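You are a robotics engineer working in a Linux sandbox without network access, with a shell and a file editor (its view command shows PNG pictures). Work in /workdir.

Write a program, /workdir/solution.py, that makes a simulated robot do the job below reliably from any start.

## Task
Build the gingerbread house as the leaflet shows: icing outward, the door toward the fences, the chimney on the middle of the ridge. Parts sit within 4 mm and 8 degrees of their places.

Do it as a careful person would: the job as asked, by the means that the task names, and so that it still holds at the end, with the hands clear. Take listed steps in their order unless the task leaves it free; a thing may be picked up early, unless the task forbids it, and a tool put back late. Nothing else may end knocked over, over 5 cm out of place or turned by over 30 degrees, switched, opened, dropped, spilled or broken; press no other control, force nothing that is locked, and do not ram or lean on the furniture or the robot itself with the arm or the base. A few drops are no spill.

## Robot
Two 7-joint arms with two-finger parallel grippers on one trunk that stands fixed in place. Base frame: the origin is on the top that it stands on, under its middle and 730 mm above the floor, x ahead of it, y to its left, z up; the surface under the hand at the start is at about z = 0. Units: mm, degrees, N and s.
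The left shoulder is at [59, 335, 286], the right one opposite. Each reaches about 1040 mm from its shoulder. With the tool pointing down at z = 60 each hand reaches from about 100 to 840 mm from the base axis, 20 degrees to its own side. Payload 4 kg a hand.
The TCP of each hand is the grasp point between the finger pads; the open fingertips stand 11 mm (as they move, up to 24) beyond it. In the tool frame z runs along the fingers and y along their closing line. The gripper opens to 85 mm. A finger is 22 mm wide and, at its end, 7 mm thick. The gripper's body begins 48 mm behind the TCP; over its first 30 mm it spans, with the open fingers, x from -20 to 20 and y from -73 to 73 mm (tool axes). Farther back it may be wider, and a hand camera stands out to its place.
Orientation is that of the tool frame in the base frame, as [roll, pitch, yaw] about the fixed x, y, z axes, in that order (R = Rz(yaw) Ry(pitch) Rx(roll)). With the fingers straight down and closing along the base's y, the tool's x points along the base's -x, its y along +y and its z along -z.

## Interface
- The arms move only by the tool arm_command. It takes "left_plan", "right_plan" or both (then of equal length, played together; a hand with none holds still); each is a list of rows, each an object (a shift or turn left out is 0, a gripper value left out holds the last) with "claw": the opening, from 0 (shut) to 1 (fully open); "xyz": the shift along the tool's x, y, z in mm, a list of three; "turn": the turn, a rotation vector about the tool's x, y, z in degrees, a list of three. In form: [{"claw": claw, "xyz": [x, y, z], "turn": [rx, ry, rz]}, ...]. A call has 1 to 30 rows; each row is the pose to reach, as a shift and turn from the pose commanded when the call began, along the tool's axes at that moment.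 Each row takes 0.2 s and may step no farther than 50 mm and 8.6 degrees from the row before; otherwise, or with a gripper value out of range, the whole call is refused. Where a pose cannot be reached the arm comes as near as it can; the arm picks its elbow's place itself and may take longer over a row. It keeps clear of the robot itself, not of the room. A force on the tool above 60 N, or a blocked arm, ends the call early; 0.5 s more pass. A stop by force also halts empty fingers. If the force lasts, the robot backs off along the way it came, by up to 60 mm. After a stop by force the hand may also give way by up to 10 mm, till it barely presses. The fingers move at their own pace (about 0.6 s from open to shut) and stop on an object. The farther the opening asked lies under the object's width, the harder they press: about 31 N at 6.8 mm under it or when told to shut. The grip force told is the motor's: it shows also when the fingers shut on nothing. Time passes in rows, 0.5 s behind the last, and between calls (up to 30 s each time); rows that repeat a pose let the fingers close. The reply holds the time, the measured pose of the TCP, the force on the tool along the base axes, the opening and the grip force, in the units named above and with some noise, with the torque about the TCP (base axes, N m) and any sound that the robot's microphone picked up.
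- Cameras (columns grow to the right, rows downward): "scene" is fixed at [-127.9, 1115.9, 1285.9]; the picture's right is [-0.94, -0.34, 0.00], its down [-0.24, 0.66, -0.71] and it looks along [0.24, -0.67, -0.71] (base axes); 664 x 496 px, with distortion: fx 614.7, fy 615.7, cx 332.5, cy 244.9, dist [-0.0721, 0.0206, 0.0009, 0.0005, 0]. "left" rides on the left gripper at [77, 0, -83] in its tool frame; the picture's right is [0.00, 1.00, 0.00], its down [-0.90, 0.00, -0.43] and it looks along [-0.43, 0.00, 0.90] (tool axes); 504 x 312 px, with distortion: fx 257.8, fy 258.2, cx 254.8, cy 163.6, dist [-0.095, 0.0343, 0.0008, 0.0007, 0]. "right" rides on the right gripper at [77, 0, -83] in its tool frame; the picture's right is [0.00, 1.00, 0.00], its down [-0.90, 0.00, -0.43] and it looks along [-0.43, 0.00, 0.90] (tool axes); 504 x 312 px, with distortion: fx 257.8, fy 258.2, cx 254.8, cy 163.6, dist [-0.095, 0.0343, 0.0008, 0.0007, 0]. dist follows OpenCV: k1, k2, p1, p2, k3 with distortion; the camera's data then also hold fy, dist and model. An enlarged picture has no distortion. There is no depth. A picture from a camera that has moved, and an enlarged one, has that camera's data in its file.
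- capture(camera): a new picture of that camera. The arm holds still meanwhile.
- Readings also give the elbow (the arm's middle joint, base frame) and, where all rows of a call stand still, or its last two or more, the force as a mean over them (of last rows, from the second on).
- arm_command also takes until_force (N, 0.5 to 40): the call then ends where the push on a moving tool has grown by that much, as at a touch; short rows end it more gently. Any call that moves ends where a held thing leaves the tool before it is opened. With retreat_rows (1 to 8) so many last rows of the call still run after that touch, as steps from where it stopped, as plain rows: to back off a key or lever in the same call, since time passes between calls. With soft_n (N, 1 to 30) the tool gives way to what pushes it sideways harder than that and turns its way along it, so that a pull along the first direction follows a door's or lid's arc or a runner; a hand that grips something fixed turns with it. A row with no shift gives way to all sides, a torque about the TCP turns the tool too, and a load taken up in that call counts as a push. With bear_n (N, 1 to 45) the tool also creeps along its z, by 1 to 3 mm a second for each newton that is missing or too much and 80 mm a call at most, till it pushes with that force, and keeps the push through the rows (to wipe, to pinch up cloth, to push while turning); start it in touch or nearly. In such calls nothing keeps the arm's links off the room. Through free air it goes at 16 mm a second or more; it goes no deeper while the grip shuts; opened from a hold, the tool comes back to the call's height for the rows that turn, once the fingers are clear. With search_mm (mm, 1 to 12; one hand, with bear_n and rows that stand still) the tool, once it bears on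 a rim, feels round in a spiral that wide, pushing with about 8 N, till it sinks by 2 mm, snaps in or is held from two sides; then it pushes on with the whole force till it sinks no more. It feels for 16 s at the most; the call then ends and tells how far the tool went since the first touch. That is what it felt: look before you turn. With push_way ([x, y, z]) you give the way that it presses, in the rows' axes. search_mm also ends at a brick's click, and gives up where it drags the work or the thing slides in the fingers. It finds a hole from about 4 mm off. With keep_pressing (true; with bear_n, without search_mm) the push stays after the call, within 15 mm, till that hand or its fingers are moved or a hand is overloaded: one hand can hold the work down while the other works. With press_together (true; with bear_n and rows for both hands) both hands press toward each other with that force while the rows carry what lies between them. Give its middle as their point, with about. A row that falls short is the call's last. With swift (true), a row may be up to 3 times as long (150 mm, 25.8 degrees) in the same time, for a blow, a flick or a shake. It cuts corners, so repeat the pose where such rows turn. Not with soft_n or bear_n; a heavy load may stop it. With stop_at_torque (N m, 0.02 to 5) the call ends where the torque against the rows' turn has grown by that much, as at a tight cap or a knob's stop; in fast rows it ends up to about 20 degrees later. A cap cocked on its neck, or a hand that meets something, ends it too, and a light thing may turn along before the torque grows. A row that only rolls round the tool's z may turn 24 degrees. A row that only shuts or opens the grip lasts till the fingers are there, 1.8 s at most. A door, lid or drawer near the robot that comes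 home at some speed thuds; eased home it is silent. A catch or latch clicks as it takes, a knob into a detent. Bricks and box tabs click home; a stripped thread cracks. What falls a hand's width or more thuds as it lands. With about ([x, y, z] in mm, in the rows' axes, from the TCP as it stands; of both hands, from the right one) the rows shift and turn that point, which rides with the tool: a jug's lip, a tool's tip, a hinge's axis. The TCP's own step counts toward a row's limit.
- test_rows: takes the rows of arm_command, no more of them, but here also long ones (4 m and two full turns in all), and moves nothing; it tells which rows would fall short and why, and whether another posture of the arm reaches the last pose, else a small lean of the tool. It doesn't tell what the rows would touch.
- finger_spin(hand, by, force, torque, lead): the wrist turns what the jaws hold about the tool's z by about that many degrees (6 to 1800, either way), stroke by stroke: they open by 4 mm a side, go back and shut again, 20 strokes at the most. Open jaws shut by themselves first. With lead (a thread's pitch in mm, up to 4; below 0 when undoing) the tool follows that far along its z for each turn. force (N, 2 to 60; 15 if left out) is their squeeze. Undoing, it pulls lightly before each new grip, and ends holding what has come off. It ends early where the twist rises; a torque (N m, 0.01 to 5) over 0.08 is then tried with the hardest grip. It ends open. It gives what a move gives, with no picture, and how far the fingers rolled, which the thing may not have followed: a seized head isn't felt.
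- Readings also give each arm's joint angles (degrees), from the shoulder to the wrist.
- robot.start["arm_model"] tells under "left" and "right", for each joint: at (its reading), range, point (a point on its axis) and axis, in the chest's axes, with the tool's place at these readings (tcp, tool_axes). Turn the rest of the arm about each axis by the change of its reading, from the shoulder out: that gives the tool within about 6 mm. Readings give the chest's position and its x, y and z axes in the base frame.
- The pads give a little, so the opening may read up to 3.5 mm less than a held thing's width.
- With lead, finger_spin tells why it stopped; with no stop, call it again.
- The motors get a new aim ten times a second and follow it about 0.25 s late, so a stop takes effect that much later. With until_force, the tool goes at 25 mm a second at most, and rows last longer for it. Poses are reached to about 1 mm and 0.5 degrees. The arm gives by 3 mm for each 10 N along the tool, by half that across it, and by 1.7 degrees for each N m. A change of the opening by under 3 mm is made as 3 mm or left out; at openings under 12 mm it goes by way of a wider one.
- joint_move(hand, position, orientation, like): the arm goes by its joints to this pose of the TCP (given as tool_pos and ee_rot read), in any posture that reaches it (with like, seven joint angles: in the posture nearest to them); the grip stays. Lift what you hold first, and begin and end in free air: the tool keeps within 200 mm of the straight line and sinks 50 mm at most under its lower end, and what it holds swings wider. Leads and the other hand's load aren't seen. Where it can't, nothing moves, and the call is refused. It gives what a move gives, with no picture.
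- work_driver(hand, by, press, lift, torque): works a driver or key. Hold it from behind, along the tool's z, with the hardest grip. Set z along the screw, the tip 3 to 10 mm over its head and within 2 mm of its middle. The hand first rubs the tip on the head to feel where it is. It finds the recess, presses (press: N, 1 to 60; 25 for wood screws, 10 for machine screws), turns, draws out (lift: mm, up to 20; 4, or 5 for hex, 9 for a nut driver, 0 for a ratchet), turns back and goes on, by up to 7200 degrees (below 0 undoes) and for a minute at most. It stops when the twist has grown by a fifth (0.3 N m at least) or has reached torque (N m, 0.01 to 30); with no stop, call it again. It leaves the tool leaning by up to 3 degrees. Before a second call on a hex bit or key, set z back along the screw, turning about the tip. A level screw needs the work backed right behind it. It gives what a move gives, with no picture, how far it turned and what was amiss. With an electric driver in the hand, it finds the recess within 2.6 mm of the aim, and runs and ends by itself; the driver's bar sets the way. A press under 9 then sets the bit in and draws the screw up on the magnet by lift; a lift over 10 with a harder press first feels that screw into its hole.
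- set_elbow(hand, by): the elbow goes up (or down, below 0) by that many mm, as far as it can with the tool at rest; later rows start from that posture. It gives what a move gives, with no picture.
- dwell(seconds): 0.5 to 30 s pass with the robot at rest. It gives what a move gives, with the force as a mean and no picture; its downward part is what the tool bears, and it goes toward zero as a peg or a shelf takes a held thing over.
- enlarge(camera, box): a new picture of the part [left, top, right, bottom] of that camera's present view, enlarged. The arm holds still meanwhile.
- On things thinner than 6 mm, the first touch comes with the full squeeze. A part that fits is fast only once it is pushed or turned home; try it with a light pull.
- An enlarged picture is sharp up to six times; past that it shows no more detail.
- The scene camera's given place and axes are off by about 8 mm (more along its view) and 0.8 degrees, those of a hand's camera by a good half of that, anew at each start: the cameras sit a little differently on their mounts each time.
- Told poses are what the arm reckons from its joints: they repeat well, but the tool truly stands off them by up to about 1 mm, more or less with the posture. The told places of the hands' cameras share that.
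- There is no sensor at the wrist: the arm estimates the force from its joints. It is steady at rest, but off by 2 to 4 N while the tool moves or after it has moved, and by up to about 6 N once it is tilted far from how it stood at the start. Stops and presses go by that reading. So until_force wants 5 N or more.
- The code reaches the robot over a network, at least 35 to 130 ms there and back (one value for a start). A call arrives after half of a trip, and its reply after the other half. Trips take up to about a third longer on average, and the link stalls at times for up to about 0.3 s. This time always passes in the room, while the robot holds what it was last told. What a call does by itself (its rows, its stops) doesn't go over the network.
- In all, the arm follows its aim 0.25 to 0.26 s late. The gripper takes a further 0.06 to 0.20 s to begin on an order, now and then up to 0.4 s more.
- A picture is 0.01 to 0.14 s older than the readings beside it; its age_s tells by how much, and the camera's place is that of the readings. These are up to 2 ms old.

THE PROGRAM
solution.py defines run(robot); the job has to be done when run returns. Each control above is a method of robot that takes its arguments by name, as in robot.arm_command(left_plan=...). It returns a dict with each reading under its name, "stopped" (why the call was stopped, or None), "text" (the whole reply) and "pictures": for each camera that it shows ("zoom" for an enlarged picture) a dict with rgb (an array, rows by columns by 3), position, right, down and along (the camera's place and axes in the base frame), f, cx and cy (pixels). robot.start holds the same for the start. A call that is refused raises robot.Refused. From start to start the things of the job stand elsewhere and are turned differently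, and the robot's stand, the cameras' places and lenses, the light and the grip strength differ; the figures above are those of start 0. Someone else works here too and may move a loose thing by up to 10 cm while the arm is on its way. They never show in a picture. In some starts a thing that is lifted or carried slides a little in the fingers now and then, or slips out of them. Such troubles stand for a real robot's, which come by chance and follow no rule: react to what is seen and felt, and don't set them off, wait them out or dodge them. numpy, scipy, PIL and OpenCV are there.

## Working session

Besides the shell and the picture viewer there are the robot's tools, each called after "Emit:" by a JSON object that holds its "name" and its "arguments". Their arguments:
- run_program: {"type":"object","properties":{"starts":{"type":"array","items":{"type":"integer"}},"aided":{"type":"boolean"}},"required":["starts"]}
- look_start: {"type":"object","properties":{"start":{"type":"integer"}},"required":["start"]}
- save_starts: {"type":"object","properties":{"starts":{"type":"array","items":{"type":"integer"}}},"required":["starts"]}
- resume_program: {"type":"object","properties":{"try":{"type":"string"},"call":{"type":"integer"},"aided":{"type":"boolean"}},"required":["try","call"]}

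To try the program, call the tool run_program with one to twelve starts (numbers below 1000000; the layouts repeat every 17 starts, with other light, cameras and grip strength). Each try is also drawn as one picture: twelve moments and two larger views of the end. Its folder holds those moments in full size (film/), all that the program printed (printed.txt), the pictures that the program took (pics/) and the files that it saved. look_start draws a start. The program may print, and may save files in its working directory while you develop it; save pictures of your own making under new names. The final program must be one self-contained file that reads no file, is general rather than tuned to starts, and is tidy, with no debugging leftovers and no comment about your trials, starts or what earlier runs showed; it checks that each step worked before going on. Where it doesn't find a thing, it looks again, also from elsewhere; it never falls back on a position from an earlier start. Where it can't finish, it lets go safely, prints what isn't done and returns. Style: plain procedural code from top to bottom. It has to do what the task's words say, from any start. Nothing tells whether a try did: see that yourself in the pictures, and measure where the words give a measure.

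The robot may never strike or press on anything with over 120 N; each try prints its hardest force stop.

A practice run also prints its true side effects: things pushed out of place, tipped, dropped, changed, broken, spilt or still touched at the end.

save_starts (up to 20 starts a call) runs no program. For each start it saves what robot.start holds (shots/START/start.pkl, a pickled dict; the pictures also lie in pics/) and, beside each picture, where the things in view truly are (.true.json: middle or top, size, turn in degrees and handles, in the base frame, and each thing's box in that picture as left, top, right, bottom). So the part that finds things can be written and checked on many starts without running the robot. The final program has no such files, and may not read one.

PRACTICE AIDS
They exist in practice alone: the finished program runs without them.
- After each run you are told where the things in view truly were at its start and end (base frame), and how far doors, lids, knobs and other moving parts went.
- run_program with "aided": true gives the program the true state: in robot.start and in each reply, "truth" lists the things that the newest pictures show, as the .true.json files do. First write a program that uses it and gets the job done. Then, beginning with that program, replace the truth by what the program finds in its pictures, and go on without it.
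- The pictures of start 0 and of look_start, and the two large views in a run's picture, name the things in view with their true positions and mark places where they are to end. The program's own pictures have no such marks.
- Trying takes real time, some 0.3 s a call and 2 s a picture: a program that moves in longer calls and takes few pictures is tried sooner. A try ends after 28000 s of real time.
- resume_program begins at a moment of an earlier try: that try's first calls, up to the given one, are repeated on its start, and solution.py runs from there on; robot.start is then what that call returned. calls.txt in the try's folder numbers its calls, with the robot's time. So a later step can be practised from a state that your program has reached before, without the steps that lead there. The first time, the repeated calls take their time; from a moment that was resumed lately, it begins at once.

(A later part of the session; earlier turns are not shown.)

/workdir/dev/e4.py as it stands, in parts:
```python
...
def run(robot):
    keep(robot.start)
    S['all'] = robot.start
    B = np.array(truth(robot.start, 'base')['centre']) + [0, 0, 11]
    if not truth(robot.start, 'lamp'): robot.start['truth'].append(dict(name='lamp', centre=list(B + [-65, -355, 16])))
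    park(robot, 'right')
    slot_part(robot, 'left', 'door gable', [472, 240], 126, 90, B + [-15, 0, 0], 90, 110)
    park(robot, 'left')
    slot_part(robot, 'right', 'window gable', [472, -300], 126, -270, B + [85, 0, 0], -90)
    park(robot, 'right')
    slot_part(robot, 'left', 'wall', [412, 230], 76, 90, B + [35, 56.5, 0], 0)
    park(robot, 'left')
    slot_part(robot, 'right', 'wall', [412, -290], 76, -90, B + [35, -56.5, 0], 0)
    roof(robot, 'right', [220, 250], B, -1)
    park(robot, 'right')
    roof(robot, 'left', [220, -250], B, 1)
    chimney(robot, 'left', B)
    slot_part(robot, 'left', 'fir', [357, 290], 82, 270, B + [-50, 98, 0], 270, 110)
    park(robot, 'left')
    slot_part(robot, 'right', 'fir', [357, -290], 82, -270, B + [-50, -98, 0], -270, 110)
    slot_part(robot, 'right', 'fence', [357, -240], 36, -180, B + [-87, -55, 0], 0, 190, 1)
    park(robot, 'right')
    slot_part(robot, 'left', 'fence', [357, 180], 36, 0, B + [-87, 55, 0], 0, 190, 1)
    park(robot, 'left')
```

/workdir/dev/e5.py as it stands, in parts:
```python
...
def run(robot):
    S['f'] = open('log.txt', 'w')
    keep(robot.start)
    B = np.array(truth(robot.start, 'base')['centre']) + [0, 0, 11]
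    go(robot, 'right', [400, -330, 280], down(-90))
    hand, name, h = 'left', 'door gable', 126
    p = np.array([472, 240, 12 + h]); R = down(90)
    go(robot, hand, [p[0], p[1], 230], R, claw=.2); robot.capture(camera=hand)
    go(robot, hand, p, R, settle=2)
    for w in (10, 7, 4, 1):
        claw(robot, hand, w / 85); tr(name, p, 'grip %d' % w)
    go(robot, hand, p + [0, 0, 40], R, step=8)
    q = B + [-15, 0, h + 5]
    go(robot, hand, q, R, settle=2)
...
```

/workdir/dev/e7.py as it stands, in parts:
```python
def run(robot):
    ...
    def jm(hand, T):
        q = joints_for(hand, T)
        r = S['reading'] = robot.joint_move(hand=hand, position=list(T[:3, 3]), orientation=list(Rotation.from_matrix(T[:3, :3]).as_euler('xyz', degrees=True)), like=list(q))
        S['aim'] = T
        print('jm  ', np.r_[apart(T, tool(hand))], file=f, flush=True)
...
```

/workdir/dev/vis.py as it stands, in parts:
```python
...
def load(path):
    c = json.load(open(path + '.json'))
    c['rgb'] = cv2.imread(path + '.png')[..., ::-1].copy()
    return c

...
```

```bash
cd /workdir; cat > dev/a_head.py <<'E'
"""Builds the gingerbread house.

Every piece has a small 3D model. The hand cameras are calibrated on the slotted base, the models are searched for
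and fitted in their pictures, and each piece is picked, checked in the hand, set in its place and checked again.
Poses are 4 x 4 matrices in the robot's base frame; lengths are in mm and angles in degrees.
"""
import cv2
import numpy as np
from scipy.ndimage import gaussian_filter1d
from scipy.optimize import least_squares
from scipy.spatial.transform import Rotation

SIDE = {'left': 1, 'right': -1}
OTHER = {'left': 'right', 'right': 'left'}
S = {}


# ---------------------------------------------------------------- poses

def shift(x=0., y=0., z=0.):
    T = np.eye(4)
    T[:3, 3] = x, y, z
    return T


def turn(x=0., y=0., z=0.):
    T = np.eye(4)
    T[:3, :3] = cv2.Rodrigues(np.radians([x, y, z]))[0]
    return T


def inv(T):
    return np.linalg.inv(T)


def put(T, points):
    return np.asarray(points, float) @ T[:3, :3].T + T[:3, 3]


def unit(v):
    return v / np.maximum(np.linalg.norm(v, axis=-1, keepdims=True), 1e-9)


def step_of(d):
    return shift(*d[:3]) @ turn(*d[3:])


def apart(A, B):
    """The shift and turn that lead from A to B, in the axes of A."""
    D = inv(A) @ B
    return np.r_[D[:3, 3], Rotation.from_matrix(D[:3, :3]).as_rotvec(degrees=True)]


def between(A, B, s):
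    return A @ step_of(apart(A, B) * s)


def angle(a, b):
    return np.degrees(np.arccos(np.clip(unit(a) @ unit(b), -1, 1)))

E
cat > dev/b_model.py <<'E'

# ---------------------------------------------------------------- models

BROWN, WHITE, RED, GREEN, YELLOW, AROUND = range(6)
OUTLINE, STRIPE, PATCH = range(3)
FLAT = turn(z=-90) @ turn(y=-90)


def ring(r, u=0., v=0., n=16):
    a = np.arange(n) * 2 * np.pi / n
    return np.c_[u + r * np.cos(a), v + r * np.sin(a)]


def oblong(u0, u1, v0, v1):
    return np.array([(u0, v0), (u1, v0), (u1, v1), (u0, v1)], float)


def mirrored(half):
    return np.array(half + [(-u, v) for u, v in half[::-1] if u], float)


def slab(outline, half, colour=BROWN, at=np.eye(4), rounded=1.):
    """An outline in (y, z), drawn out along x. With at=FLAT the outline lies in (x, y) and is drawn out along z."""
    return dict(outline=outline, half=half, colour=colour, at=at, rounded=rounded,
                box=np.array([np.r_[-half, outline.min(0)], np.r_[half, outline.max(0)]]))


def block(outline, z0, z1, colour=BROWN, rounded=1.):
    return slab(outline, (z1 - z0) / 2, colour, shift(z=(z0 + z1) / 2) @ FLAT, rounded)


def outline_gap(outline, p):
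    """Signed distance of 2D points from an outline, below 0 inside."""
    e = np.roll(outline, -1, 0) - outline
    w = p[:, None] - outline
    off = w - e * np.clip((w * e).sum(-1) / (e * e).sum(-1), 0, 1)[..., None]
    side = e[:, 0] * w[..., 1] - e[:, 1] * w[..., 0]
    above, next_above = w[..., 1] >= 0, w[..., 1] >= e[:, 1]
    winding = (above & ~next_above & (side > 0)).sum(1) - (~above & next_above & (side < 0)).sum(1)
    return np.sqrt((off * off).sum(-1).min(1)) * np.where(winding, -1, 1)


def slab_gap(s, p):
    a, b = outline_gap(s['outline'], p[:, 1:]), np.abs(p[:, 0]) - s['half']
    return np.hypot(np.maximum(a, 0), np.maximum(b, 0)) + np.minimum(np.maximum(a, b), 0)


def along(line, pitch, closed=False):
    """Points and tangents along a 2D line."""
    line = np.array(line, float)
    for a, b in zip(line, np.roll(line, -1, 0) if closed else line[1:]):
        n = max(1, round(np.linalg.norm(b - a) / pitch))
        for i in range(n):
            yield a + (b - a) * (i + .5) / n, unit(b - a)


def spots(outline, pitch, low, high):
    """A grid of 2D points whose distance from the outline lies between low and high."""
    mid, reach = (outline.max(0) + outline.min(0)) / 2, np.ptp(outline, axis=0) / 2 + max(high, 0)
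    u, v = (m + pitch * np.arange(-(r // pitch), r // pitch + 1) for m, r in zip(mid, reach))
    p = np.stack(np.meshgrid(u, v), -1).reshape(-1, 2)
    d = outline_gap(outline, p)
    return p[(d > low) & (d < high)]


def model(slabs, stripes=(), patches=(), faces=(), same=(), pitch=3.):
    """A piece: its slabs, and the icing stripes and coloured patches that each of its iced faces carries.

    A face looks along its own -x. Edges are rows of point, tangent, two face normals, type, colour and size;
    marks are rows of point, normal and colour. same lists the turns that leave the piece looking alike.
    """
    edges, marks, skin = [], [], []
    front = np.array([-1., 0, 0])

    def edge(T, p, t, n1, n2, kind, colour, size):
        R = T[:3, :3]
        edges.append(np.r_[put(T, p), R @ t, R @ n1, R @ n2, kind, colour, size])

    def mark(T, x, points, normal, colour):
        marks.extend(np.r_[put(T, np.r_[x, p]), T[:3, :3] @ normal, colour] for p in points)

    for s in slabs:
        T, o, h = s['at'], s['outline'], s['half']
        out = unit(np.roll(o, -1, 0) - o) @ [[0, 0, -1], [0, 1, 0]]
        for x in (-h, h):
            face = np.array([np.sign(x), 0, 0])
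            for p, t in along(o, pitch, True):
                edge(T, np.r_[x, p], np.r_[0, t], face, np.array([0, t[1], -t[0]]), OUTLINE, s['colour'], s['rounded'])
            mark(T, x, spots(o, np.ptp(o, axis=0).min() / 7, -1e3, -2), face, s['colour'])
            skin.extend(put(T, np.r_[x, p]) for p in [*o, *(p for p, _ in along(o, 14, True))])
        for corner, n1, n2 in zip(o, np.roll(out, 1, 0), out):
            for p, _ in along([(-h, 0), (h, 0)], pitch):
                edge(T, np.r_[p[0], corner], front, n1, n2, OUTLINE, s['colour'], s['rounded'] if n1 @ n2 < .5 else 0)
        for p, t in along(o, 8, True):
            for q, _ in along([(-h, 0), (h, 0)], 8):
                mark(T, q[0], [p], np.array([0, t[1], -t[0]]), s['colour'])
    plain = np.array(marks)
    marks = []
    for T in faces:
        for line in stripes:
            for p, t in along(line, pitch):
                edge(T, np.r_[-.7, p], np.r_[0, t], front, front, STRIPE, WHITE, 2.2)
            mark(T, -.7, [p for p, _ in along(line, 2 * pitch)], front, WHITE)
        for o, colour, height in patches:
            for p, t in along(o, pitch, True):
                edge(T, np.r_[-height, p], np.r_[0, t], front, np.array([0, t[1], -t[0]]), PATCH, colour, 0)
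            mark(T, -height, spots(o, np.ptp(o, axis=0).min() / 5, -1e3, -1.5), front, colour)
        local = put(inv(T), plain[:, :3])
        bare = np.abs(local[:, 0]) > .1
        drawn = [p for line in stripes for p, _ in along(line, 1)]
        near = np.linalg.norm(local[:, None, 1:] - drawn, axis=-1).min(1) if drawn else np.full(len(local), 9.)
        for o, _, _ in patches:
            near = np.minimum(near, outline_gap(o, local[:, 1:]))
        plain = plain[bare | (near > 3.5)]
    marks = np.array([*plain, *marks])
    free = np.min([slab_gap(s, put(inv(s['at']), marks[:, :3] + marks[:, 3:6] * .5)) for s in slabs], 0) > 0
    skin = np.array(skin)
    mid = (skin.max(0) + skin.min(0)) / 2
    return dict(slabs=slabs, edges=np.array(edges), marks=marks[free], skin=skin, mid=mid,
                radius=np.linalg.norm(skin - mid, axis=1).max(), same=[np.eye(4), *same])


def window(u, v, size):
    h = size / 2
    frame = oblong(u - h, u + h, v - h, v + h)
    return [[*frame, frame[0]], [(u - h, v), (u + h, v)], [(u, v - h), (u, v + h)]]


def base_model():
    m = model([block(oblong(-107.5, 107.5, -130, 130), -22, 0, WHITE, 0)], pitch=7.)
    holes = [np.array([(-18.9, -60.9), (-11.1, -60.9), (-11.1, -60.4), (81.1, -60.4), (81.1, -60.9), (88.9, -60.9),
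                       (88.9, 60.9), (81.1, 60.9), (81.1, 60.4), (-11.1, 60.4), (-11.1, 60.9), (-18.9, 60.9)]),
             oblong(-11.1, 81.1, -52.6, 52.6)[::-1], ring(5.4, -53, 40)]
    for side in (1, -1):
        holes += [oblong(-53.9, -46.1, 98 * side - 9.9, 98 * side + 9.9),
                  oblong(-90.9, -83.1, 55 * side - 35.9, 55 * side + 35.9)]
    rims = [np.r_[p, 0, t, 0, 0, 0, 1, -t[1], t[0], 0, PATCH, WHITE, 0] for o in holes for p, t in along(o, 3.5, True)
            if len(o) != 12 or abs(abs(p[1]) - 60.65) > .01]
    border = [np.r_[p, 0, t, 0, 0, 0, 1, t[1], -t[0], 0, PATCH, WHITE, 0]
              for p, t in along(m['slabs'][0]['outline'], 7, True)]
    m['edges'] = np.array(rims + border)
    return m


def make_models():
    face, back = shift(x=-3.5), turn(z=180)
    gable = slab(mirrored([(60, 0), (60, 47), (84.3, 72.9), (78.2, 78), (70.5, 68.8), (0, 128)]), 3.5)
    zigzag = [(u + 9.17 * i, v - (u + 9.17 * i) * .839) for i in range(6) for u, v in ((2.6, 120.5), (5.2, 116.7))]
    trim = [zigzag, [(-u, v) for u, v in zigzag]]
    arch = [(17.5, 15), *ring(17.5, 0, 51, 12)[:7], (-17.5, 15)]
    door = np.array([(-14, 17), (14, 17), *ring(14, 0, 51, 12)[:7]])
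    lattice = [[(max(-59.5, k - 40), s * (max(-59.5, k - 40) - k)), (min(59.5, k + 40), s * (min(59.5, k + 40) - k))]
               for k in range(-78, 79, 26) for s in (1, -1)]
    fir = mirrored([(9, 0), (9, 18), (26, 18), (14, 38), (20.5, 38), (9.5, 56), (15, 56), (0, 82)])
    boughs = mirrored([(22, 20), (12, 39), (17.5, 39), (8, 57), (13, 57), (0, 80)])
    posts = [[(u, 16), (u, 36)] for u in range(-28, 29, 14)] + [[(-31, 28), (31, 28)]]
    ball = [block(ring(r * 8.5), 67.5 - h * 8.5, 67.5 + h * 8.5, YELLOW, 0) for r, h in ((.97, .25), (.7, .7), (.25, .97))]
    notched = np.array([(-16, 0), (0, 13.4), (16, 0), (16, 43), (-16, 43)])
    return {
        'base': base_model(),
        'door gable': model([gable], trim + [arch] + window(39, 48, 20) + window(-39, 48, 20),
                            [(door, RED, 2), (ring(6, 0, 98, 12), RED, 1)], [face]),
        'window gable': model([gable], trim + window(0, 50, 32), [(ring(6, 0, 98, 12), GREEN, 1)], [face]),
        'wall': model([slab(oblong(-45, 45, 0, 73), 3.5)], window(20, 40, 24) + window(-20, 40, 24), [], [face]),
        'roof': model([block(oblong(-45.5, 45.5, -65, 65), 0, 7), block(ring(10.5), 7, 22, RED, 0),
                       block(ring(7.5), 22, 25, RED, 0)], lattice, [], [shift(z=7) @ turn(y=90)], [back], 4.),
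        'chimney': model([slab(notched, 13), block(oblong(-14.5, 14.5, -17.5, 17.5), 43, 47, WHITE)], same=[back], pitch=2.),
        'fir': model([slab(fir, 3.5)], [], [(boughs, GREEN, .3)], [face, back @ face], [back]),
        'lamp': model([block(ring(4.5), 0, 60, RED, 0), *ball], same=[turn(z=a) for a in range(30, 360, 30)]),
        'fence': model([slab(oblong(-35, 35, 0, 40), 3.5)], posts, [], [face, back @ face], [back]),
    }


MODELS = make_models()

E
cat > dev/c_see.py <<'E'

# ---------------------------------------------------------------- pictures

def make_view(picture, hand, balls):
    """A picture without distortion, with its camera and the balls that stand for the robot at that moment."""
    f, cx, cy = picture['f'], picture['cx'], picture['cy']
    K = np.array([[f, 0, cx], [0, picture.get('fy', f), cy], [0, 0, 1]])
    image = np.ascontiguousarray(picture['rgb'])
    inside = np.ones(image.shape[:2], np.uint8)
    if picture.get('dist') is not None:
        size = (int(image.shape[1] * 2.15), int(image.shape[0] * 2.15))
        lens, K = K, np.array([[2 * f, 0, size[0] / 2], [0, 2 * f, size[1] / 2], [0, 0, 1]])
        maps = cv2.initUndistortRectifyMap(lens, np.array(picture['dist'], float), None, K, size, cv2.CV_32FC1)
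        image = cv2.remap(image, *maps, cv2.INTER_CUBIC, borderMode=cv2.BORDER_REPLICATE)
        inside = cv2.remap(inside, *maps, cv2.INTER_NEAREST)
    told = shift(*picture['position'])
    u, _, v = np.linalg.svd(np.array([picture['right'], picture['down'], picture['along']], float).T)
    told[:3, :3] = u @ v
    inside = cv2.erode(inside, np.ones((9, 9), np.uint8), borderValue=0)
    return dict(image=cv2.GaussianBlur(image, (0, 0), .8), inside=inside, K=K, told=told, hand=hand, balls=balls,
                camera=told @ step_of(S['mount'][hand]))


def project(K, camera, points):
    p = put(inv(camera), points) @ K.T
    return p[..., :2] / np.maximum(p[..., 2:], 1e-3), p[..., 2]


def sample(image, pixels):
    pixels = np.clip(pixels, -1e4, 1e4).astype(np.float32)
    return cv2.remap(image, pixels.reshape(len(pixels), -1, 2), None, cv2.INTER_LINEAR)


def soft(x, low, high):
    return np.clip((x - low) / (high - low), 0, 1)


def tints(rgb, hand):
    """How much each pixel looks like gingerbread, icing, red, green and yellow candy."""
    r, g, b = np.moveaxis(rgb.astype(np.float32) * S['balance'][hand] + np.float32(3), -1, 0)
    red, warm = (r - g) / (r + g), (g - b) / (g + b)
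    lit = soft(r + g + b, 30, 60)
    candy = soft(red - warm, .25, .38)
    return np.stack([soft(red, .14, .24) * soft(warm, .04, .12) * (1 - candy) * lit,
                     soft(red + warm, .3, .15) * soft(r + g + b, 150, 260) * soft(red, -.1, -.04),
                     candy * lit, soft(red, -.02, -.12) * soft(warm, .05, .15) * lit,
                     soft(warm, .3, .45) * soft(red, .22, .16) * soft(red, -.02, .02)], -1)


def solids_of(kind, T):
    return [(s, T @ s['at']) for s in MODELS[kind]['slabs']]


def hidden(points, view, solids):
    """Which points the solids or the robot hide from the camera."""
    eye = view['camera'][:3, 3]
    reach = np.linalg.norm(eye - points, axis=1)
    rays = (eye - points) / reach[:, None]
    to = view['balls'][:, :3] - points[:, None]
    t = np.einsum('nbk,nk->nb', to, rays)
    out = ((t > 0) & (t < reach[:, None]) & ((to * to).sum(-1) - t * t < view['balls'][:, 3] ** 2)).any(1)
    for s, T in solids:
        p, d = put(inv(T), points), rays @ T[:3, :3]
        ends = (s['box'][:, None] - p) / np.where(np.abs(d) < 1e-6, 1e-6, d)
        near, far = np.maximum(ends.min(0).max(1), 0), np.minimum(ends.max(0).min(1), reach)
        i = np.flatnonzero((far - near > .3) & ~out)
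        if len(i):
            t = near[i, None] + (far - near)[i, None] * np.linspace(.05, .95, 8)
            q = (p[i, None] + d[i, None] * t[..., None]).reshape(-1, 3)
            out[i] = (slab_gap(s, q).reshape(len(i), -1) < -.15).any(1)
    return out


def match(kind, T, view, solids, reach):
    """Seeks each visible edge of a model within reach of where it should lie in a picture.

    Gives rows of the model's point, the edge's normal in the picture, where along that normal it was found,
    mm per pixel, and how sure that is (0 where nothing was found).
    """
    E = MODELS[kind]['edges']
    eye = put(inv(T), view['camera'][:3, 3])
    sight = unit(eye - E[:, :3])
    f1, f2 = (sight * E[:, 6:9]).sum(1), (sight * E[:, 9:12]).sum(1)
    keep = np.where(E[:, 12] == OUTLINE, f1 * f2 < 0, f1 > .25) & (np.abs((sight * E[:, 3:6]).sum(1)) < .9)
    E, sight = E[keep], sight[keep]
    across = unit(np.cross(sight, E[:, 3:6]))
    outward = np.where(E[:, 12:13] == OUTLINE, E[:, 6:9] + E[:, 9:12], E[:, 9:12] - sight * (sight * E[:, 9:12]).sum(1)[:, None] * 0)
    flat = E[:, 12] == PATCH
    outward[flat] = E[flat, 9:12]
    across *= np.where((across * outward).sum(1) < 0, -1, 1)[:, None]
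    local = E[:, :3] + np.where(E[:, 12:13] == OUTLINE, E[:, 14:15] * (across - E[:, 6:9] - E[:, 9:12]), 0)
    P = put(T, local)
    pixel, depth = project(view['K'], view['camera'], P)
    keep = (depth > 40) & (sample(view['inside'], pixel)[:, 0] > 0) if len(P) else np.zeros(0, bool)
    if keep.any():
        lifted = local + np.where(E[:, 12:13] == OUTLINE, across * .8, E[:, 6:9] * .5)
        keep[keep] = ~hidden(put(T, lifted[keep]), view, solids_of(kind, T) + solids)
    if keep.sum() < 3:
        return np.zeros((0, 8))
    E, local, P, pixel, depth, across = E[keep], local[keep], P[keep], pixel[keep], depth[keep], across[keep]
    tangent = unit(project(view['K'], view['camera'], P + E[:, 3:6] @ T[:3, :3].T)[0] - pixel)
    normal = tangent @ [[0, 1], [-1, 0]]
    normal *= np.sign(((project(view['K'], view['camera'], P + across @ T[:3, :3].T)[0] - pixel) * normal).sum(1))[:, None]
    scale = depth / view['K'][0, 0]
    pitch = max(.15, np.median(scale) * .6)
    side = int(round(max(1.3, 2.6 * np.median(scale)) / pitch))
    n = int(np.ceil(reach / pitch)) + 2 * side
    offsets = np.arange(-n, n + 1) * pitch
    line = pixel[:, None] + normal[:, None] * (offsets / scale[:, None])[..., None]
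    rgb = np.mean([sample(view['image'], line + (tangent * a / scale[:, None])[:, None]) for a in (-.7, 0, .7)], 0)
    rgb = gaussian_filter1d(rgb, 1., axis=1)
    rows, colour = np.arange(len(E)), E[:, 13].astype(int)
    tint = tints(rgb, view['hand'])[rows, :, colour]
    inner, outer = np.roll(tint, side, 1), np.roll(tint, -side, 1)
    level = np.log(rgb + 12)
    jump = np.roll(level, side, 1) - np.roll(level, -side, 1)
    contrast = np.linalg.norm(jump, axis=-1) + 2 * np.abs(jump[..., 0] - jump[..., 1])
    shape = np.linalg.norm(np.gradient(rgb, axis=1), axis=-1)
    strength = soft(contrast, .08, .6) * inner * (1 - np.where(colour == BROWN, .4, .8)[:, None] * outer)
    pale = (colour == WHITE) & (E[:, 12] != STRIPE)
    shape[pale] = -np.gradient(rgb[pale, :, 2], axis=1)
    strength[pale] = (soft(jump[..., 2], .04, .3) * inner)[pale]
    thin = E[:, 12] == STRIPE
    wide = int(round(side * .6 + 1.1 / pitch))
    blue = gaussian_filter1d(rgb[thin, :, 2], .6 / pitch, axis=1)
    shape[thin] = 2 * blue - np.roll(blue, wide, 1) - np.roll(blue, -wide, 1)
    strength[thin] = soft(np.log((blue + 12) / (np.maximum(np.roll(blue, wide, 1), np.roll(blue, -wide, 1)) + 12)), .04, .3)
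    peak = (shape >= np.roll(shape, 1, 1)) & (shape > np.roll(shape, -1, 1)) & (np.abs(offsets) <= reach)
    peak &= shape > .45 * np.max([np.roll(shape, k, 1) for k in range(-side, side + 1)], 0)
    best = np.argmax(peak * strength * (1 - .5 * (offsets / reach) ** 2), 1).clip(1, 2 * n - 1)
    a, b, c = shape[rows, best - 1], shape[rows, best], shape[rows, best + 1]
    found = offsets[best] + pitch * np.clip(.5 * (a - c) / np.minimum(a - 2 * b + c, -1e-6), -.5, .5)
    return np.c_[local, normal, (pixel * normal).sum(1) + found / scale, scale, (peak * strength)[rows, best]]


def misses(rows, T, K, camera):
    """How far, in mm, the model's edges lie from those found."""
    return ((project(K, camera, put(T, rows[:, :3]))[0] * rows[:, 3:5]).sum(1) - rows[:, 5]) * rows[:, 6]


def settle(residuals, weights, slack, x, scale):
    """Robust Gauss-Newton steps from x; slack tells how far each unknown is expected to lie from 0."""
    for _ in range(4):
        r = residuals(x)
        J = np.array([residuals(x + .01 * e) - r for e in np.eye(len(x))]).T / .01
        w = weights / (1 + (r / scale) ** 2) ** 2 / (2 * scale) ** 2
        x = x - np.linalg.solve(J.T @ (J * w[:, None]) + np.diag(1 / slack ** 2), J.T @ (w * r) + x / slack ** 2)
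    return x


def fit(kind, T, views, solids, slack=(8, 8, 8, 8, 8, 8), reaches=(6, 4, 2.5, 1.5, 1.5), about=None):
    """Fits a model's pose to pictures. Gives the pose, the share of its visible edges found there, and their number.

    slack is along and about the axes of the pose `about`, by default the base frame's axes at the model's middle.
    """
    about = shift(*put(T, MODELS[kind]['mid'])) if about is None else about
    rest, x = inv(about) @ T, np.zeros(6)
    for reach in reaches:
        found = [(match(kind, T, v, solids, reach), v) for v in views]
        found = [(rows, v) for rows, v in found if len(rows)]
        if not found:
            return T, 0., 0
        every = np.vstack([rows for rows, _ in found])

        def residuals(x):
            pose = about @ step_of(x) @ rest
            return np.concatenate([misses(rows, pose, v['K'], v['camera']) for rows, v in found])

        x = settle(residuals, every[:, 7] / (.5 + every[:, 6]) ** 2, np.array(slack, float), x, reach / 2.5)
        T = about @ step_of(x) @ rest
    return T, float(np.mean(soft(every[:, 7], 0, .3) * soft(np.abs(residuals(x)), 1.3, .6))), len(every)


def calibrate(hand, views, base):
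    """Finds how a hand's camera sits on its mount, and the base, from several views of the base."""
    x = np.r_[S['mount'][hand], np.zeros(6), np.zeros(3 * len(views))]
    slack = np.r_[[5] * 3, [.8] * 3, 20, 20, 10, .05, .05, 10, [.15] * 3 * len(views)]

    def camera(x, i):
        return shift(*x[12 + 3 * i:15 + 3 * i]) @ views[i]['told'] @ step_of(x[:6])

    for reach in (12, 8, 5, 3, 2, 1.5):
        for i, v in enumerate(views):
            v['camera'] = camera(x, i)
        found = [match('base', base @ step_of(x[6:12]), v, [], reach) for v in views]

        def residuals(x):
            pose = base @ step_of(x[6:12])
            return np.concatenate([misses(rows, pose, views[i]['K'], camera(x, i)) for i, rows in enumerate(found)])

        weights = np.concatenate([rows[:, 7] for rows in found])
        x = settle(residuals, weights, slack, x, reach / 2.5)
    S['mount'][hand] = x[:6]
    for v in views:
        v['camera'] = v['told'] @ step_of(x[:6])
    S['res'] = residuals(x); S['x'] = x
    return base @ step_of(x[6:12]), np.mean((weights > .2) & (np.abs(residuals(x)) < .8))

E
cat > dev/d_arm.py <<'E'

# ---------------------------------------------------------------- the arms

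UPPER, FORE, HAND = 421., 314., 310.
LIMITS = np.array([[-170, -40, -170, 10, -170, -112, -168], [170, 100, 170, 142, 170, 112, 168]])


def shoulder(hand):
    return np.array([60., 330. * SIDE[hand], 286.])


def tool(hand):
    T = shift(*S['reading'][hand + '_tool_pos'])
    T[:3, :3] = Rotation.from_euler('xyz', S['reading'][hand + '_ee_rot'], degrees=True).as_matrix()
    return T


def joints_for(hand, T):
    """Joint angles that reach a pose with the elbow up, or None."""
    m = SIDE[hand]
    w = T[:3, 3] - HAND * T[:3, 2] - shoulder(hand)
    d = np.linalg.norm(w)
    if not 200 < d < UPPER + FORE:
        return None
    swing = np.degrees(np.arctan2(w[1], w[0]))
    lift = np.degrees(np.arccos(w[2] / d) - np.arccos((UPPER ** 2 + d * d - FORE ** 2) / (2 * UPPER * d)))
    bend = np.degrees(np.arccos((d * d - UPPER ** 2 - FORE ** 2) / (2 * UPPER * FORE)))
    W = (turn(z=swing) @ turn(y=lift + bend))[:3, :3].T @ T[:3, :3] * [-1, -1, 1]
    a, b, c = np.degrees([np.arctan2(W[1, 2], W[0, 2]), np.arccos(np.clip(W[2, 2], -1, 1)), np.arctan2(W[2, 1], -W[2, 0])])
    q = np.array([-m * swing, lift, 0, bend, m * a, b, m * c])
    return q if np.all((q > LIMITS[0]) & (q < LIMITS[1])) else None


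def pose_of(hand, q):
    """The tool's pose and the elbow's place for given joint angles."""
    m = SIDE[hand]
    elbow = shift(*shoulder(hand)) @ turn(z=-m * q[0]) @ turn(y=q[1]) @ shift(z=UPPER)
    wrist = elbow @ turn(z=m * q[2]) @ turn(y=q[3]) @ shift(z=FORE)
    return wrist @ turn(z=m * q[4]) @ turn(y=q[5]) @ turn(z=m * q[6] + 180) @ shift(z=HAND), elbow[:3, 3]


def fingertip(opening):
    return 24 - 13 * (opening / 85) ** 2.2


def hand_balls(opening):
    """Balls (x, y, z, radius) that fill the gripper, in its own frame."""
    tip, h = fingertip(opening), opening / 2
    finger = [(x, h + 3.7, tip - z, 3.7) for x in (-7.5, 0, 7.5) for z in (3.7, 10, 17, 24, 31, 38)]
    finger += [(x, h + 9, tip - z, 5) for x in (-5, 5) for z in (28, 38)]
    finger += [(0, h + 11, tip - 53, 13), (0, 30 + .6 * h, tip - 70, 14), (0, 46 + .28 * h, tip - 92, 15),
               (0, 8 + .45 * h, -55, 15), (0, 16, -76, 22)]
    body = [(0, 0, -115, 42), (0, 0, -160, 46), (0, 0, -205, 48), (0, 0, -255, 48), (0, 0, -HAND, 55),
            (81, 0, -106, 22), (55, 0, -122, 18), (-45, 0, -107, 20)]
    return np.array(finger + [(x, -y, z, r) for x, y, z, r in finger] + body)


def moved_balls(T, balls):
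    return np.c_[put(T, balls[:, :3]), balls[:, 3]]


def rod(a, b, radius, n):
    return np.c_[np.linspace(a, b, n), np.full(n, radius)]


def link_balls(hand, T, elbow):
    return np.vstack([rod(shoulder(hand), elbow, 58, 9)[2:], rod(elbow, put(T, [0, 0, -HAND]), 52, 7)[1:-1]])


def arm_balls(hand):
    T, r = tool(hand), S['reading']
    return np.vstack([moved_balls(T, hand_balls(r[hand + '_opening'])), link_balls(hand, T, np.array(r[hand + '_elbow']))])


STAND = np.vstack([rod(shoulder(hand) * [1, 1, 0], shoulder(hand) * [1, 1, .55], 48, 9) for hand in SIDE]
                  + [rod(shoulder(hand) * [1, 1, .7], shoulder(hand), 60, 3) for hand in SIDE]
                  + [rod([60, -10, 20], [60, -10, 100], 62, 3), rod([30, -10, 140], [-130, -10, 950], 45, 16)])

E
cat > dev/t.py <<'E'
import sys, pickle, time
src=''.join(open('/workdir/dev/'+f).read() for f in ('a_head.py','b_model.py','c_see.py','d_arm.py'))
exec(compile(src,'sol','exec'))
np.set_printoptions(precision=2,suppress=True,linewidth=180)
def reset():
    S['mount']={h:np.zeros(6) for h in SIDE}; S['balance']={h:np.ones(3,np.float32) for h in SIDE}
def views_of(s):
    V=pickle.load(open(f'/workdir/runs/008_start{s}/views.pkl','rb')); out=[]
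    for x in V:
        S['reading']=x['reading']; v=make_view(x['pic'],x['hand'],np.vstack([arm_balls(h) for h in SIDE]+[STAND])); v['tag']=x['tag']; v['truth']=x['truth']; v['zoom']='dist' not in x['pic']; out.append(v)
    return out
KIND={'door gable':'door gable','window gable':'window gable','gingerbread wall':'wall','gingerbread fir':'fir','gingerbread fence':'fence','gingerbread roof':'roof','gingerbread chimney':'chimney','candy lamp':'lamp','slotted base':'base'}
def true_parts(views):
    out={}
    for v in views:
        for t in v['truth']:
            k=KIND.get(t['name'])
            if k: out[(k,tuple(t['centre']))]=t
    res=[]
    for (k,c),t in out.items():
        if k=='base': T=shift(c[0],c[1],34)
        elif k in('roof','chimney'): T=shift(*c)@turn(z=t['yaw'])@(turn(z=90) if k=='chimney' else np.eye(4))@shift(*-MODELS[k]['mid'])
        else: T=shift(c[0]+(2 if k=='door gable' else 0),c[1],12)
        res.append((k,T,t))
    return res
def draw(view,items,solids=[],crop=None,found=True):
    im=view['image'][...,::-1].copy(); pts=[]
    z=1
    for kind,T in items:
        rows=match(kind,T,view,solids,1.5)
        if not len(rows): continue
        px=project(view['K'],view['camera'],put(T,rows[:,:3]))[0]; e=misses(rows,T,view['K'],view['camera']); pts.append(np.c_[px,e,rows[:,7]])
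    if not pts: return im if not crop else np.zeros((crop,crop,3),np.uint8)
    pts=np.vstack(pts); o=np.zeros(2)
    if crop:
        c=(pts[:,:2].max(0)+pts[:,:2].min(0))/2; h=np.ptp(pts[:,:2],axis=0).max()/2*1.15+10; z=crop/2/h; o=c-h
        im=cv2.warpAffine(im,np.array([[z,0,-o[0]*z],[0,z,-o[1]*z]]),(crop,crop),flags=cv2.INTER_CUBIC)
    for u,w,e,s in pts:
        col=(255,0,255) if s<.1 else (0,255,0) if abs(e)<.5 else (255,255,0) if e>0 else (255,0,0)
        cv2.circle(im,(int((u-o[0])*z*16),int((w-o[1])*z*16)),20,col,-1,cv2.LINE_AA,4)
    return im
def sheet(ims,cols,name='/tmp/m.png'):
    ims=list(ims)+[ims[0]*0]*(-len(ims)%cols)
    cv2.imwrite(name,np.vstack([np.hstack(ims[i:i+cols]) for i in range(0,len(ims),cols)]))
E
cat > /tmp/t1.py <<'E'
exec(open('/workdir/dev/t.py').read())
for k,m in MODELS.items(): print(k,len(m['edges']),len(m['marks']),len(m['skin']),np.bincount(m['marks'][:,6].astype(int)))
print(FLAT[:3,:3])
for s in (0,1,2,5,10,11,12,16):
    reset(); V=views_of(s); P=true_parts(V); B=[T for k,T,t in P if k=='base'][0]
    for h in SIDE:
        t0=time.time(); vs=[v for v in V if v['hand']==h and v['tag'] in('over','cal')]
        b,sh=calibrate(h,vs,B@shift(2,-3,1))
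        print(s,h,S['mount'][h],'base',apart(B,b),'%.2f'%sh,'rms %.2f'%(1.48*np.median(np.abs(S['res']))),'%.2f'%np.abs(S['x'][12:]).max(),'%.1fs'%(time.time()-t0))
E
python3 /tmp/t1.py
```

```text
base 518 480 144 [  0 480]
door gable 591 258 100 [128  82  48]
window gable 488 192 100 [131  52   0   9]
wall 320 196 52 [148  48]
roof 632 342 196 [149 124  69]
chimney 361 213 54 [148  65]
fir 344 76 72 [38  0  0 38]
lamp 608 186 256 [  0   0 137   0  49]
fence 264 154 40 [104  50]
[[ 0.  1. -0.]
 [-0.  0.  1.]
 [ 1.  0.  0.]]
0 left [-1.32 -0.81 -0.27  0.1   0.23  0.07] base [ 0.09  0.62  0.18  0.01 -0.    0.07] 1.00 rms 0.21 0.05 0.6s
0 right [-0.89 -1.1   0.62  0.13  0.01  0.09] base [-0.68 -0.52 -0.69 -0.03 -0.02 -0.16] 1.00 rms 0.17 0.08 0.7s
1 left [-5.89 -4.95 -2.66  0.08  0.19 -0.35] base [-0.46  0.01  0.66 -0.03  0.01  0.19] 1.00 rms 0.23 0.09 0.7s
1 right [-2.21 -3.02  3.05  0.08 -0.23 -0.04] base [ 0.35 -1.29 -1.84 -0.04 -0.    0.3 ] 1.00 rms 0.19 0.16 0.6s
2 left [ 3.2   3.99  3.73 -0.16 -0.19 -0.07] base [-0.45  0.02  1.11 -0.01 -0.02 -0.33] 1.00 rms 0.21 0.07 0.7s
2 right [ 1.93 -4.73  6.02 -0.15 -0.02 -0.24] base [ 1.01 -0.35 -0.59  0.03 -0.03 -0.11] 1.00 rms 0.20 0.17 0.7s
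5 left [ 2.48  3.16 -6.6  -0.29 -0.16  0.42] base [-0.73 -0.84  0.74 -0.03  0.   -0.02] 1.00 rms 0.21 0.14 0.7s
5 right [-1.8  -3.37 -3.34 -0.02  0.1   0.  ] base [ 0.67 -1.22 -0.67 -0.02  0.01  0.03] 1.00 rms 0.26 0.09 0.7s
10 left [-0.66  1.45 -4.25 -0.16  0.12 -0.35] base [-0.42 -0.66  1.   -0.02  0.01  0.34] 0.94 rms 0.45 0.14 0.6s
10 right [-2.02 -1.09 -8.08 -0.18 -0.22 -0.51] base [-0.44  0.72 -0.37 -0.03  0.01  0.12] 0.99 rms 0.38 0.06 0.7s
11 left [ 0.16 -2.48 -0.96 -0.2   0.11  0.22] base [-0.36 -0.46  0.38  0.    0.02  0.14] 1.00 rms 0.25 0.17 0.6s
11 right [2.21 0.9  2.88 0.14 0.32 0.07] base [ 1.13  0.85 -0.74  0.02 -0.01  0.03] 0.98 rms 0.25 0.13 0.6s
12 left [ 1.08 -1.46  0.92 -0.11  0.68 -0.83] base [-0.2  -0.9   0.43 -0.04  0.01  0.66] 1.00 rms 0.22 0.25 0.6s
12 right [ 0.92 -2.27 -0.19 -0.12  0.12 -0.13] base [ 0.2   0.54 -0.13 -0.02  0.    0.47] 1.00 rms 0.25 0.17 0.6s
16 left [ 3.11 -4.44  6.02 -0.38  0.21 -0.04] base [ 0.92 -0.15  0.25 -0.01 -0.01 -0.01] 0.95 rms 0.45 0.05 0.6s
16 right [ 2.63 -3.51 -5.39 -0.16  0.1  -0.2 ] base [-0.24  0.7  -0.27  0.01  0.   -0.07] 1.00 rms 0.26 0.11 0.6s
```

```bash
cd /workdir; cat >> dev/t.py <<'E'
def prepared(s):
    reset(); V=views_of(s); P=true_parts(V); B=[T for k,T,t in P if k=='base'][0]
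    for h in SIDE:
        vs=[v for v in V if v['hand']==h and v['tag'] in('over','cal')]
        white_balance(h,vs,B)
        b,sh=calibrate(h,vs,B)
        for v in V:
            if v['hand']==h: v['camera']=v['told']@step_of(S['mount'][h])
    return V,P,B
E
cat >> dev/c_see.py <<'E'

def white_balance(hand, views, base):
    marks = MODELS['base']['marks']
    top = put(base, marks[marks[:, 5] > .9, :3])
    rgb = np.vstack([sample(v['image'], project(v['K'], v['camera'], top)[0])[:, 0] for v in views]).astype(float)
    rgb = rgb[rgb.max(1) <= max(250, np.percentile(rgb.max(1), 20))]
    cast = np.median(rgb / rgb.mean(1, keepdims=True), 0)
    S['balance'][hand] = (1 / cast).astype(np.float32)

E
cat > /tmp/t2.py <<'E'
exec(open('/workdir/dev/t.py').read())
import matplotlib; matplotlib.use('Agg'); import matplotlib.pyplot as plt
D={}
for s in (0,1,2,5,10,11,12,16):
    V,P,B=prepared(s); print(s,S['balance'])
    sol=[x for k,T,t in P for x in solids_of(k,T)]
    for v in V:
        if v['tag'] not in('over','cal','side','top','roof','lamp','wg','chim'): continue
        def add(name,pts):
            px,d=project(v['K'],v['camera'],pts); ok=(sample(v['inside'],px)[:,0]>0)&(d>50)&~hidden(pts,v,sol)
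            if ok.any(): D.setdefault(name,[]).append(sample(v['image'],px[ok])[:,0]*S['balance'][v['hand']]+3)
        for k,T,t in P:
            if t['tilt'] or k=='chimney' and t['centre'][2]<30: continue
            M=MODELS[k]['marks']; p=put(T,M[:,:3]+M[:,3:6]*.6); n=M[:,3:6]@T[:3,:3].T
            f=((unit(v['camera'][:3,3]-p)*n).sum(1)>.4)&(p[:,2]>(28 if k!='roof' else 0))
            for c in range(5):
                m=f&(M[:,6]==c)
                if m.any() and not(k=='lamp' and c==RED): add(('base' if k=='base' else ['brown','white','red','green','yellow'][c]+('top' if k=='roof' and c==0 else '')),p[m])
        rng=np.random.default_rng(0)
        add('board',put(B,np.c_[rng.uniform(-110,0,60),rng.uniform(150,390,60)*rng.choice([-1,1],60),np.full(60,-21)]))
        add('table',put(B,np.c_[rng.uniform(-260,-190,60),rng.uniform(-250,250,60),np.full(60,-33)]))
fig,ax=plt.subplots(1,2,figsize=(15,7))
for (n,L),c in zip(D.items(),['k','r','g','b','c','m','y','orange','gray']):
    a=np.vstack(L); a=a[np.random.permutation(len(a))[:700]]; r,g,b=a.T
    ax[0].plot((r-g)/(r+g),(g-b)/(g+b),'.',ms=3,label=n,color=c); ax[1].plot((r-g)/(r+g),r+g+b,'.',ms=3,color=c)
ax[0].legend(markerscale=5); ax[0].grid(); ax[1].grid(); plt.tight_layout(); plt.savefig('/tmp/m.png',dpi=80)
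E
python3 /tmp/t2.py
```

```text
Traceback (most recent call last):
  File "/tmp/t2.py", line 2, in <module>
    import matplotlib; matplotlib.use('Agg'); import matplotlib.pyplot as plt
    ^^^^^^^^^^^^^^^^^
ModuleNotFoundError: No module named 'matplotlib'
```

View /tmp/m.png

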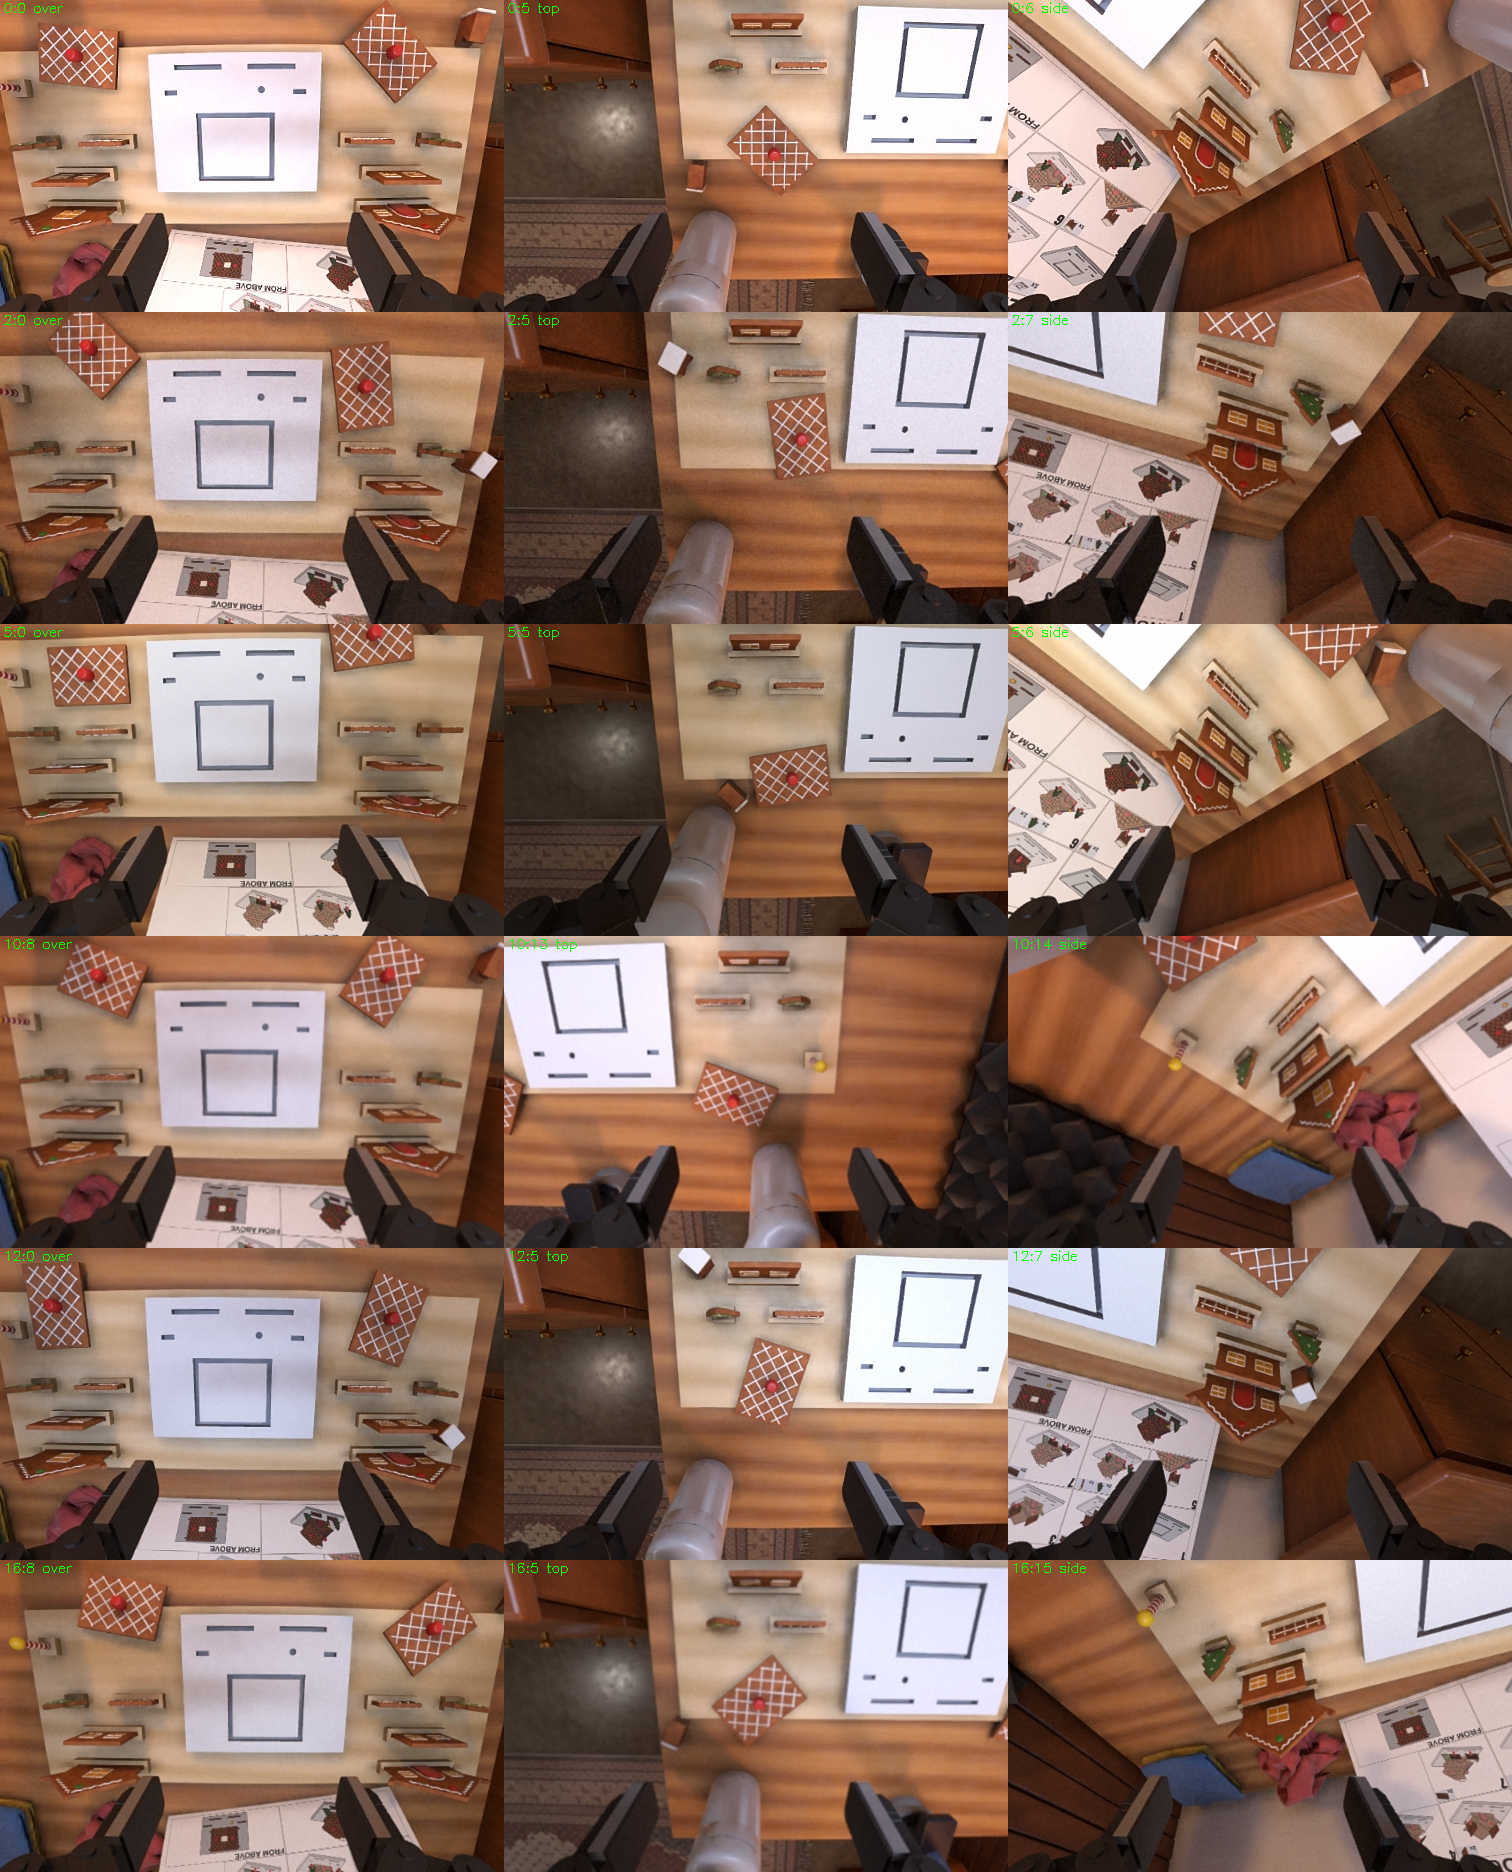

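```bash
cd /workdir; sed -i '/matplotlib/d; /^fig,ax/,$d' /tmp/t2.py; cat >> /tmp/t2.py <<'E'
q=[2,10,50,90,98]
for n,L in D.items():
    a=np.vstack(L); r,g,b=a.T
    print('%-9s'%n,len(a),'red',np.percentile((r-g)/(r+g),q),'warm',np.percentile((g-b)/(g+b),q),'r-w',np.percentile((r-g)/(r+g)-(g-b)/(g+b),q),'sum',np.percentile(r+g+b,q).round())
E
python3 /tmp/t2.py
```

```text
0 {'left': array([nan, nan, nan], dtype=float32), 'right': array([nan, nan, nan], dtype=float32)}
1 {'left': array([nan, nan, nan], dtype=float32), 'right': array([nan, nan, nan], dtype=float32)}
2 {'left': array([nan, nan, nan], dtype=float32), 'right': array([nan, nan, nan], dtype=float32)}
5 {'left': array([nan, nan, nan], dtype=float32), 'right': array([nan, nan, nan], dtype=float32)}
10 {'left': array([nan, nan, nan], dtype=float32), 'right': array([nan, nan, nan], dtype=float32)}
11 {'left': array([nan, nan, nan], dtype=float32), 'right': array([nan, nan, nan], dtype=float32)}
12 {'left': array([nan, nan, nan], dtype=float32), 'right': array([nan, nan, nan], dtype=float32)}
16 {'left': array([nan, nan, nan], dtype=float32), 'right': array([nan, nan, nan], dtype=float32)}sol:440: RuntimeWarning: invalid value encountered in divide
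numpy/_core/fromnumeric.py:3860: RuntimeWarning: Mean of empty slice.
  return _methods._mean(a, axis=axis, dtype=dtype,
numpy/_core/_methods.py:144: RuntimeWarning: invalid value encountered in scalar divide
  ret = ret.dtype.type(ret / rcount)
```

```bash
cd /workdir; python3 - <<'E'
s=open('dev/c_see.py').read()
s=s.replace("    rgb = rgb[rgb.max(1) <= max(250, np.percentile(rgb.max(1), 20))]","    rgb = rgb[rgb.min(1) > 60]\n    rgb = rgb[rgb.max(1) <= max(250, np.percentile(rgb.max(1), 20))]")
open('dev/c_see.py','w').write(s)
E
python3 /tmp/t2.py | sed 's/, dtype=float32//g'
```

```text
0 {'left': array([0.97, 1.04, 0.99]), 'right': array([0.99, 1.03, 0.98])}
1 {'left': array([1.01, 1.02, 0.97]), 'right': array([0.99, 1.03, 0.99])}
2 {'left': array([0.99, 1.03, 0.97]), 'right': array([1.01, 1.04, 0.95])}
5 {'left': array([1.01, 1.02, 0.97]), 'right': array([1.01, 1.04, 0.95])}
10 {'left': array([0.99, 1.04, 0.97]), 'right': array([0.99, 1.05, 0.97])}
11 {'left': array([0.99, 1.03, 0.98]), 'right': array([1.03, 1.03, 0.95])}
12 {'left': array([1.05, 1.04, 0.93]), 'right': array([1.  , 1.04, 0.97])}
16 {'left': array([1.03, 1.04, 0.94]), 'right': array([1.  , 1.03, 0.97])}
brown     12345 red [0.13 0.2  0.25 0.35 0.37] warm [0.13 0.19 0.25 0.41 0.46] r-w [-0.11 -0.07 -0.    0.03  0.07] sum [112. 142. 237. 350. 398.]
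browntop  4575 red [0.13 0.21 0.24 0.29 0.35] warm [0.15 0.18 0.21 0.27 0.38] r-w [-0.06 -0.03  0.03  0.06  0.12] sum [121. 167. 299. 357. 395.]
white     24364 red [0.   0.03 0.1  0.19 0.27] warm [0.02 0.03 0.08 0.22 0.33] r-w [-0.12 -0.06  0.01  0.04  0.08] sum [181. 266. 457. 644. 728.]
red       4863 red [0.28 0.39 0.54 0.62 0.66] warm [-0.02  0.01  0.06  0.22  0.32] r-w [0.17 0.27 0.45 0.55 0.59] sum [132. 156. 262. 371. 464.]
base      6370 red [-0.03 -0.02 -0.01  0.02  0.04] warm [-0.01 -0.01  0.    0.03  0.04] r-w [-0.06 -0.04 -0.01  0.01  0.02] sum [486. 581. 691. 765. 775.]
board     3542 red [0.04 0.06 0.08 0.1  0.13] warm [0.09 0.11 0.13 0.17 0.2 ] r-w [-0.09 -0.07 -0.06 -0.04 -0.03] sum [246. 391. 488. 580. 635.]
green     837 red [-0.32 -0.28 -0.11  0.03  0.16] warm [0.17 0.26 0.38 0.5  0.55] r-w [-0.79 -0.74 -0.49 -0.26 -0.14] sum [103. 128. 164. 225. 303.]
table     2838 red [0.08 0.17 0.2  0.23 0.24] warm [0.04 0.21 0.25 0.27 0.29] r-w [-0.08 -0.07 -0.04 -0.    0.03] sum [113. 279. 355. 424. 461.]
yellow    653 red [0.07 0.08 0.11 0.14 0.18] warm [0.37 0.44 0.55 0.62 0.65] r-w [-0.54 -0.5  -0.44 -0.33 -0.26] sum [278. 330. 411. 496. 569.]
```

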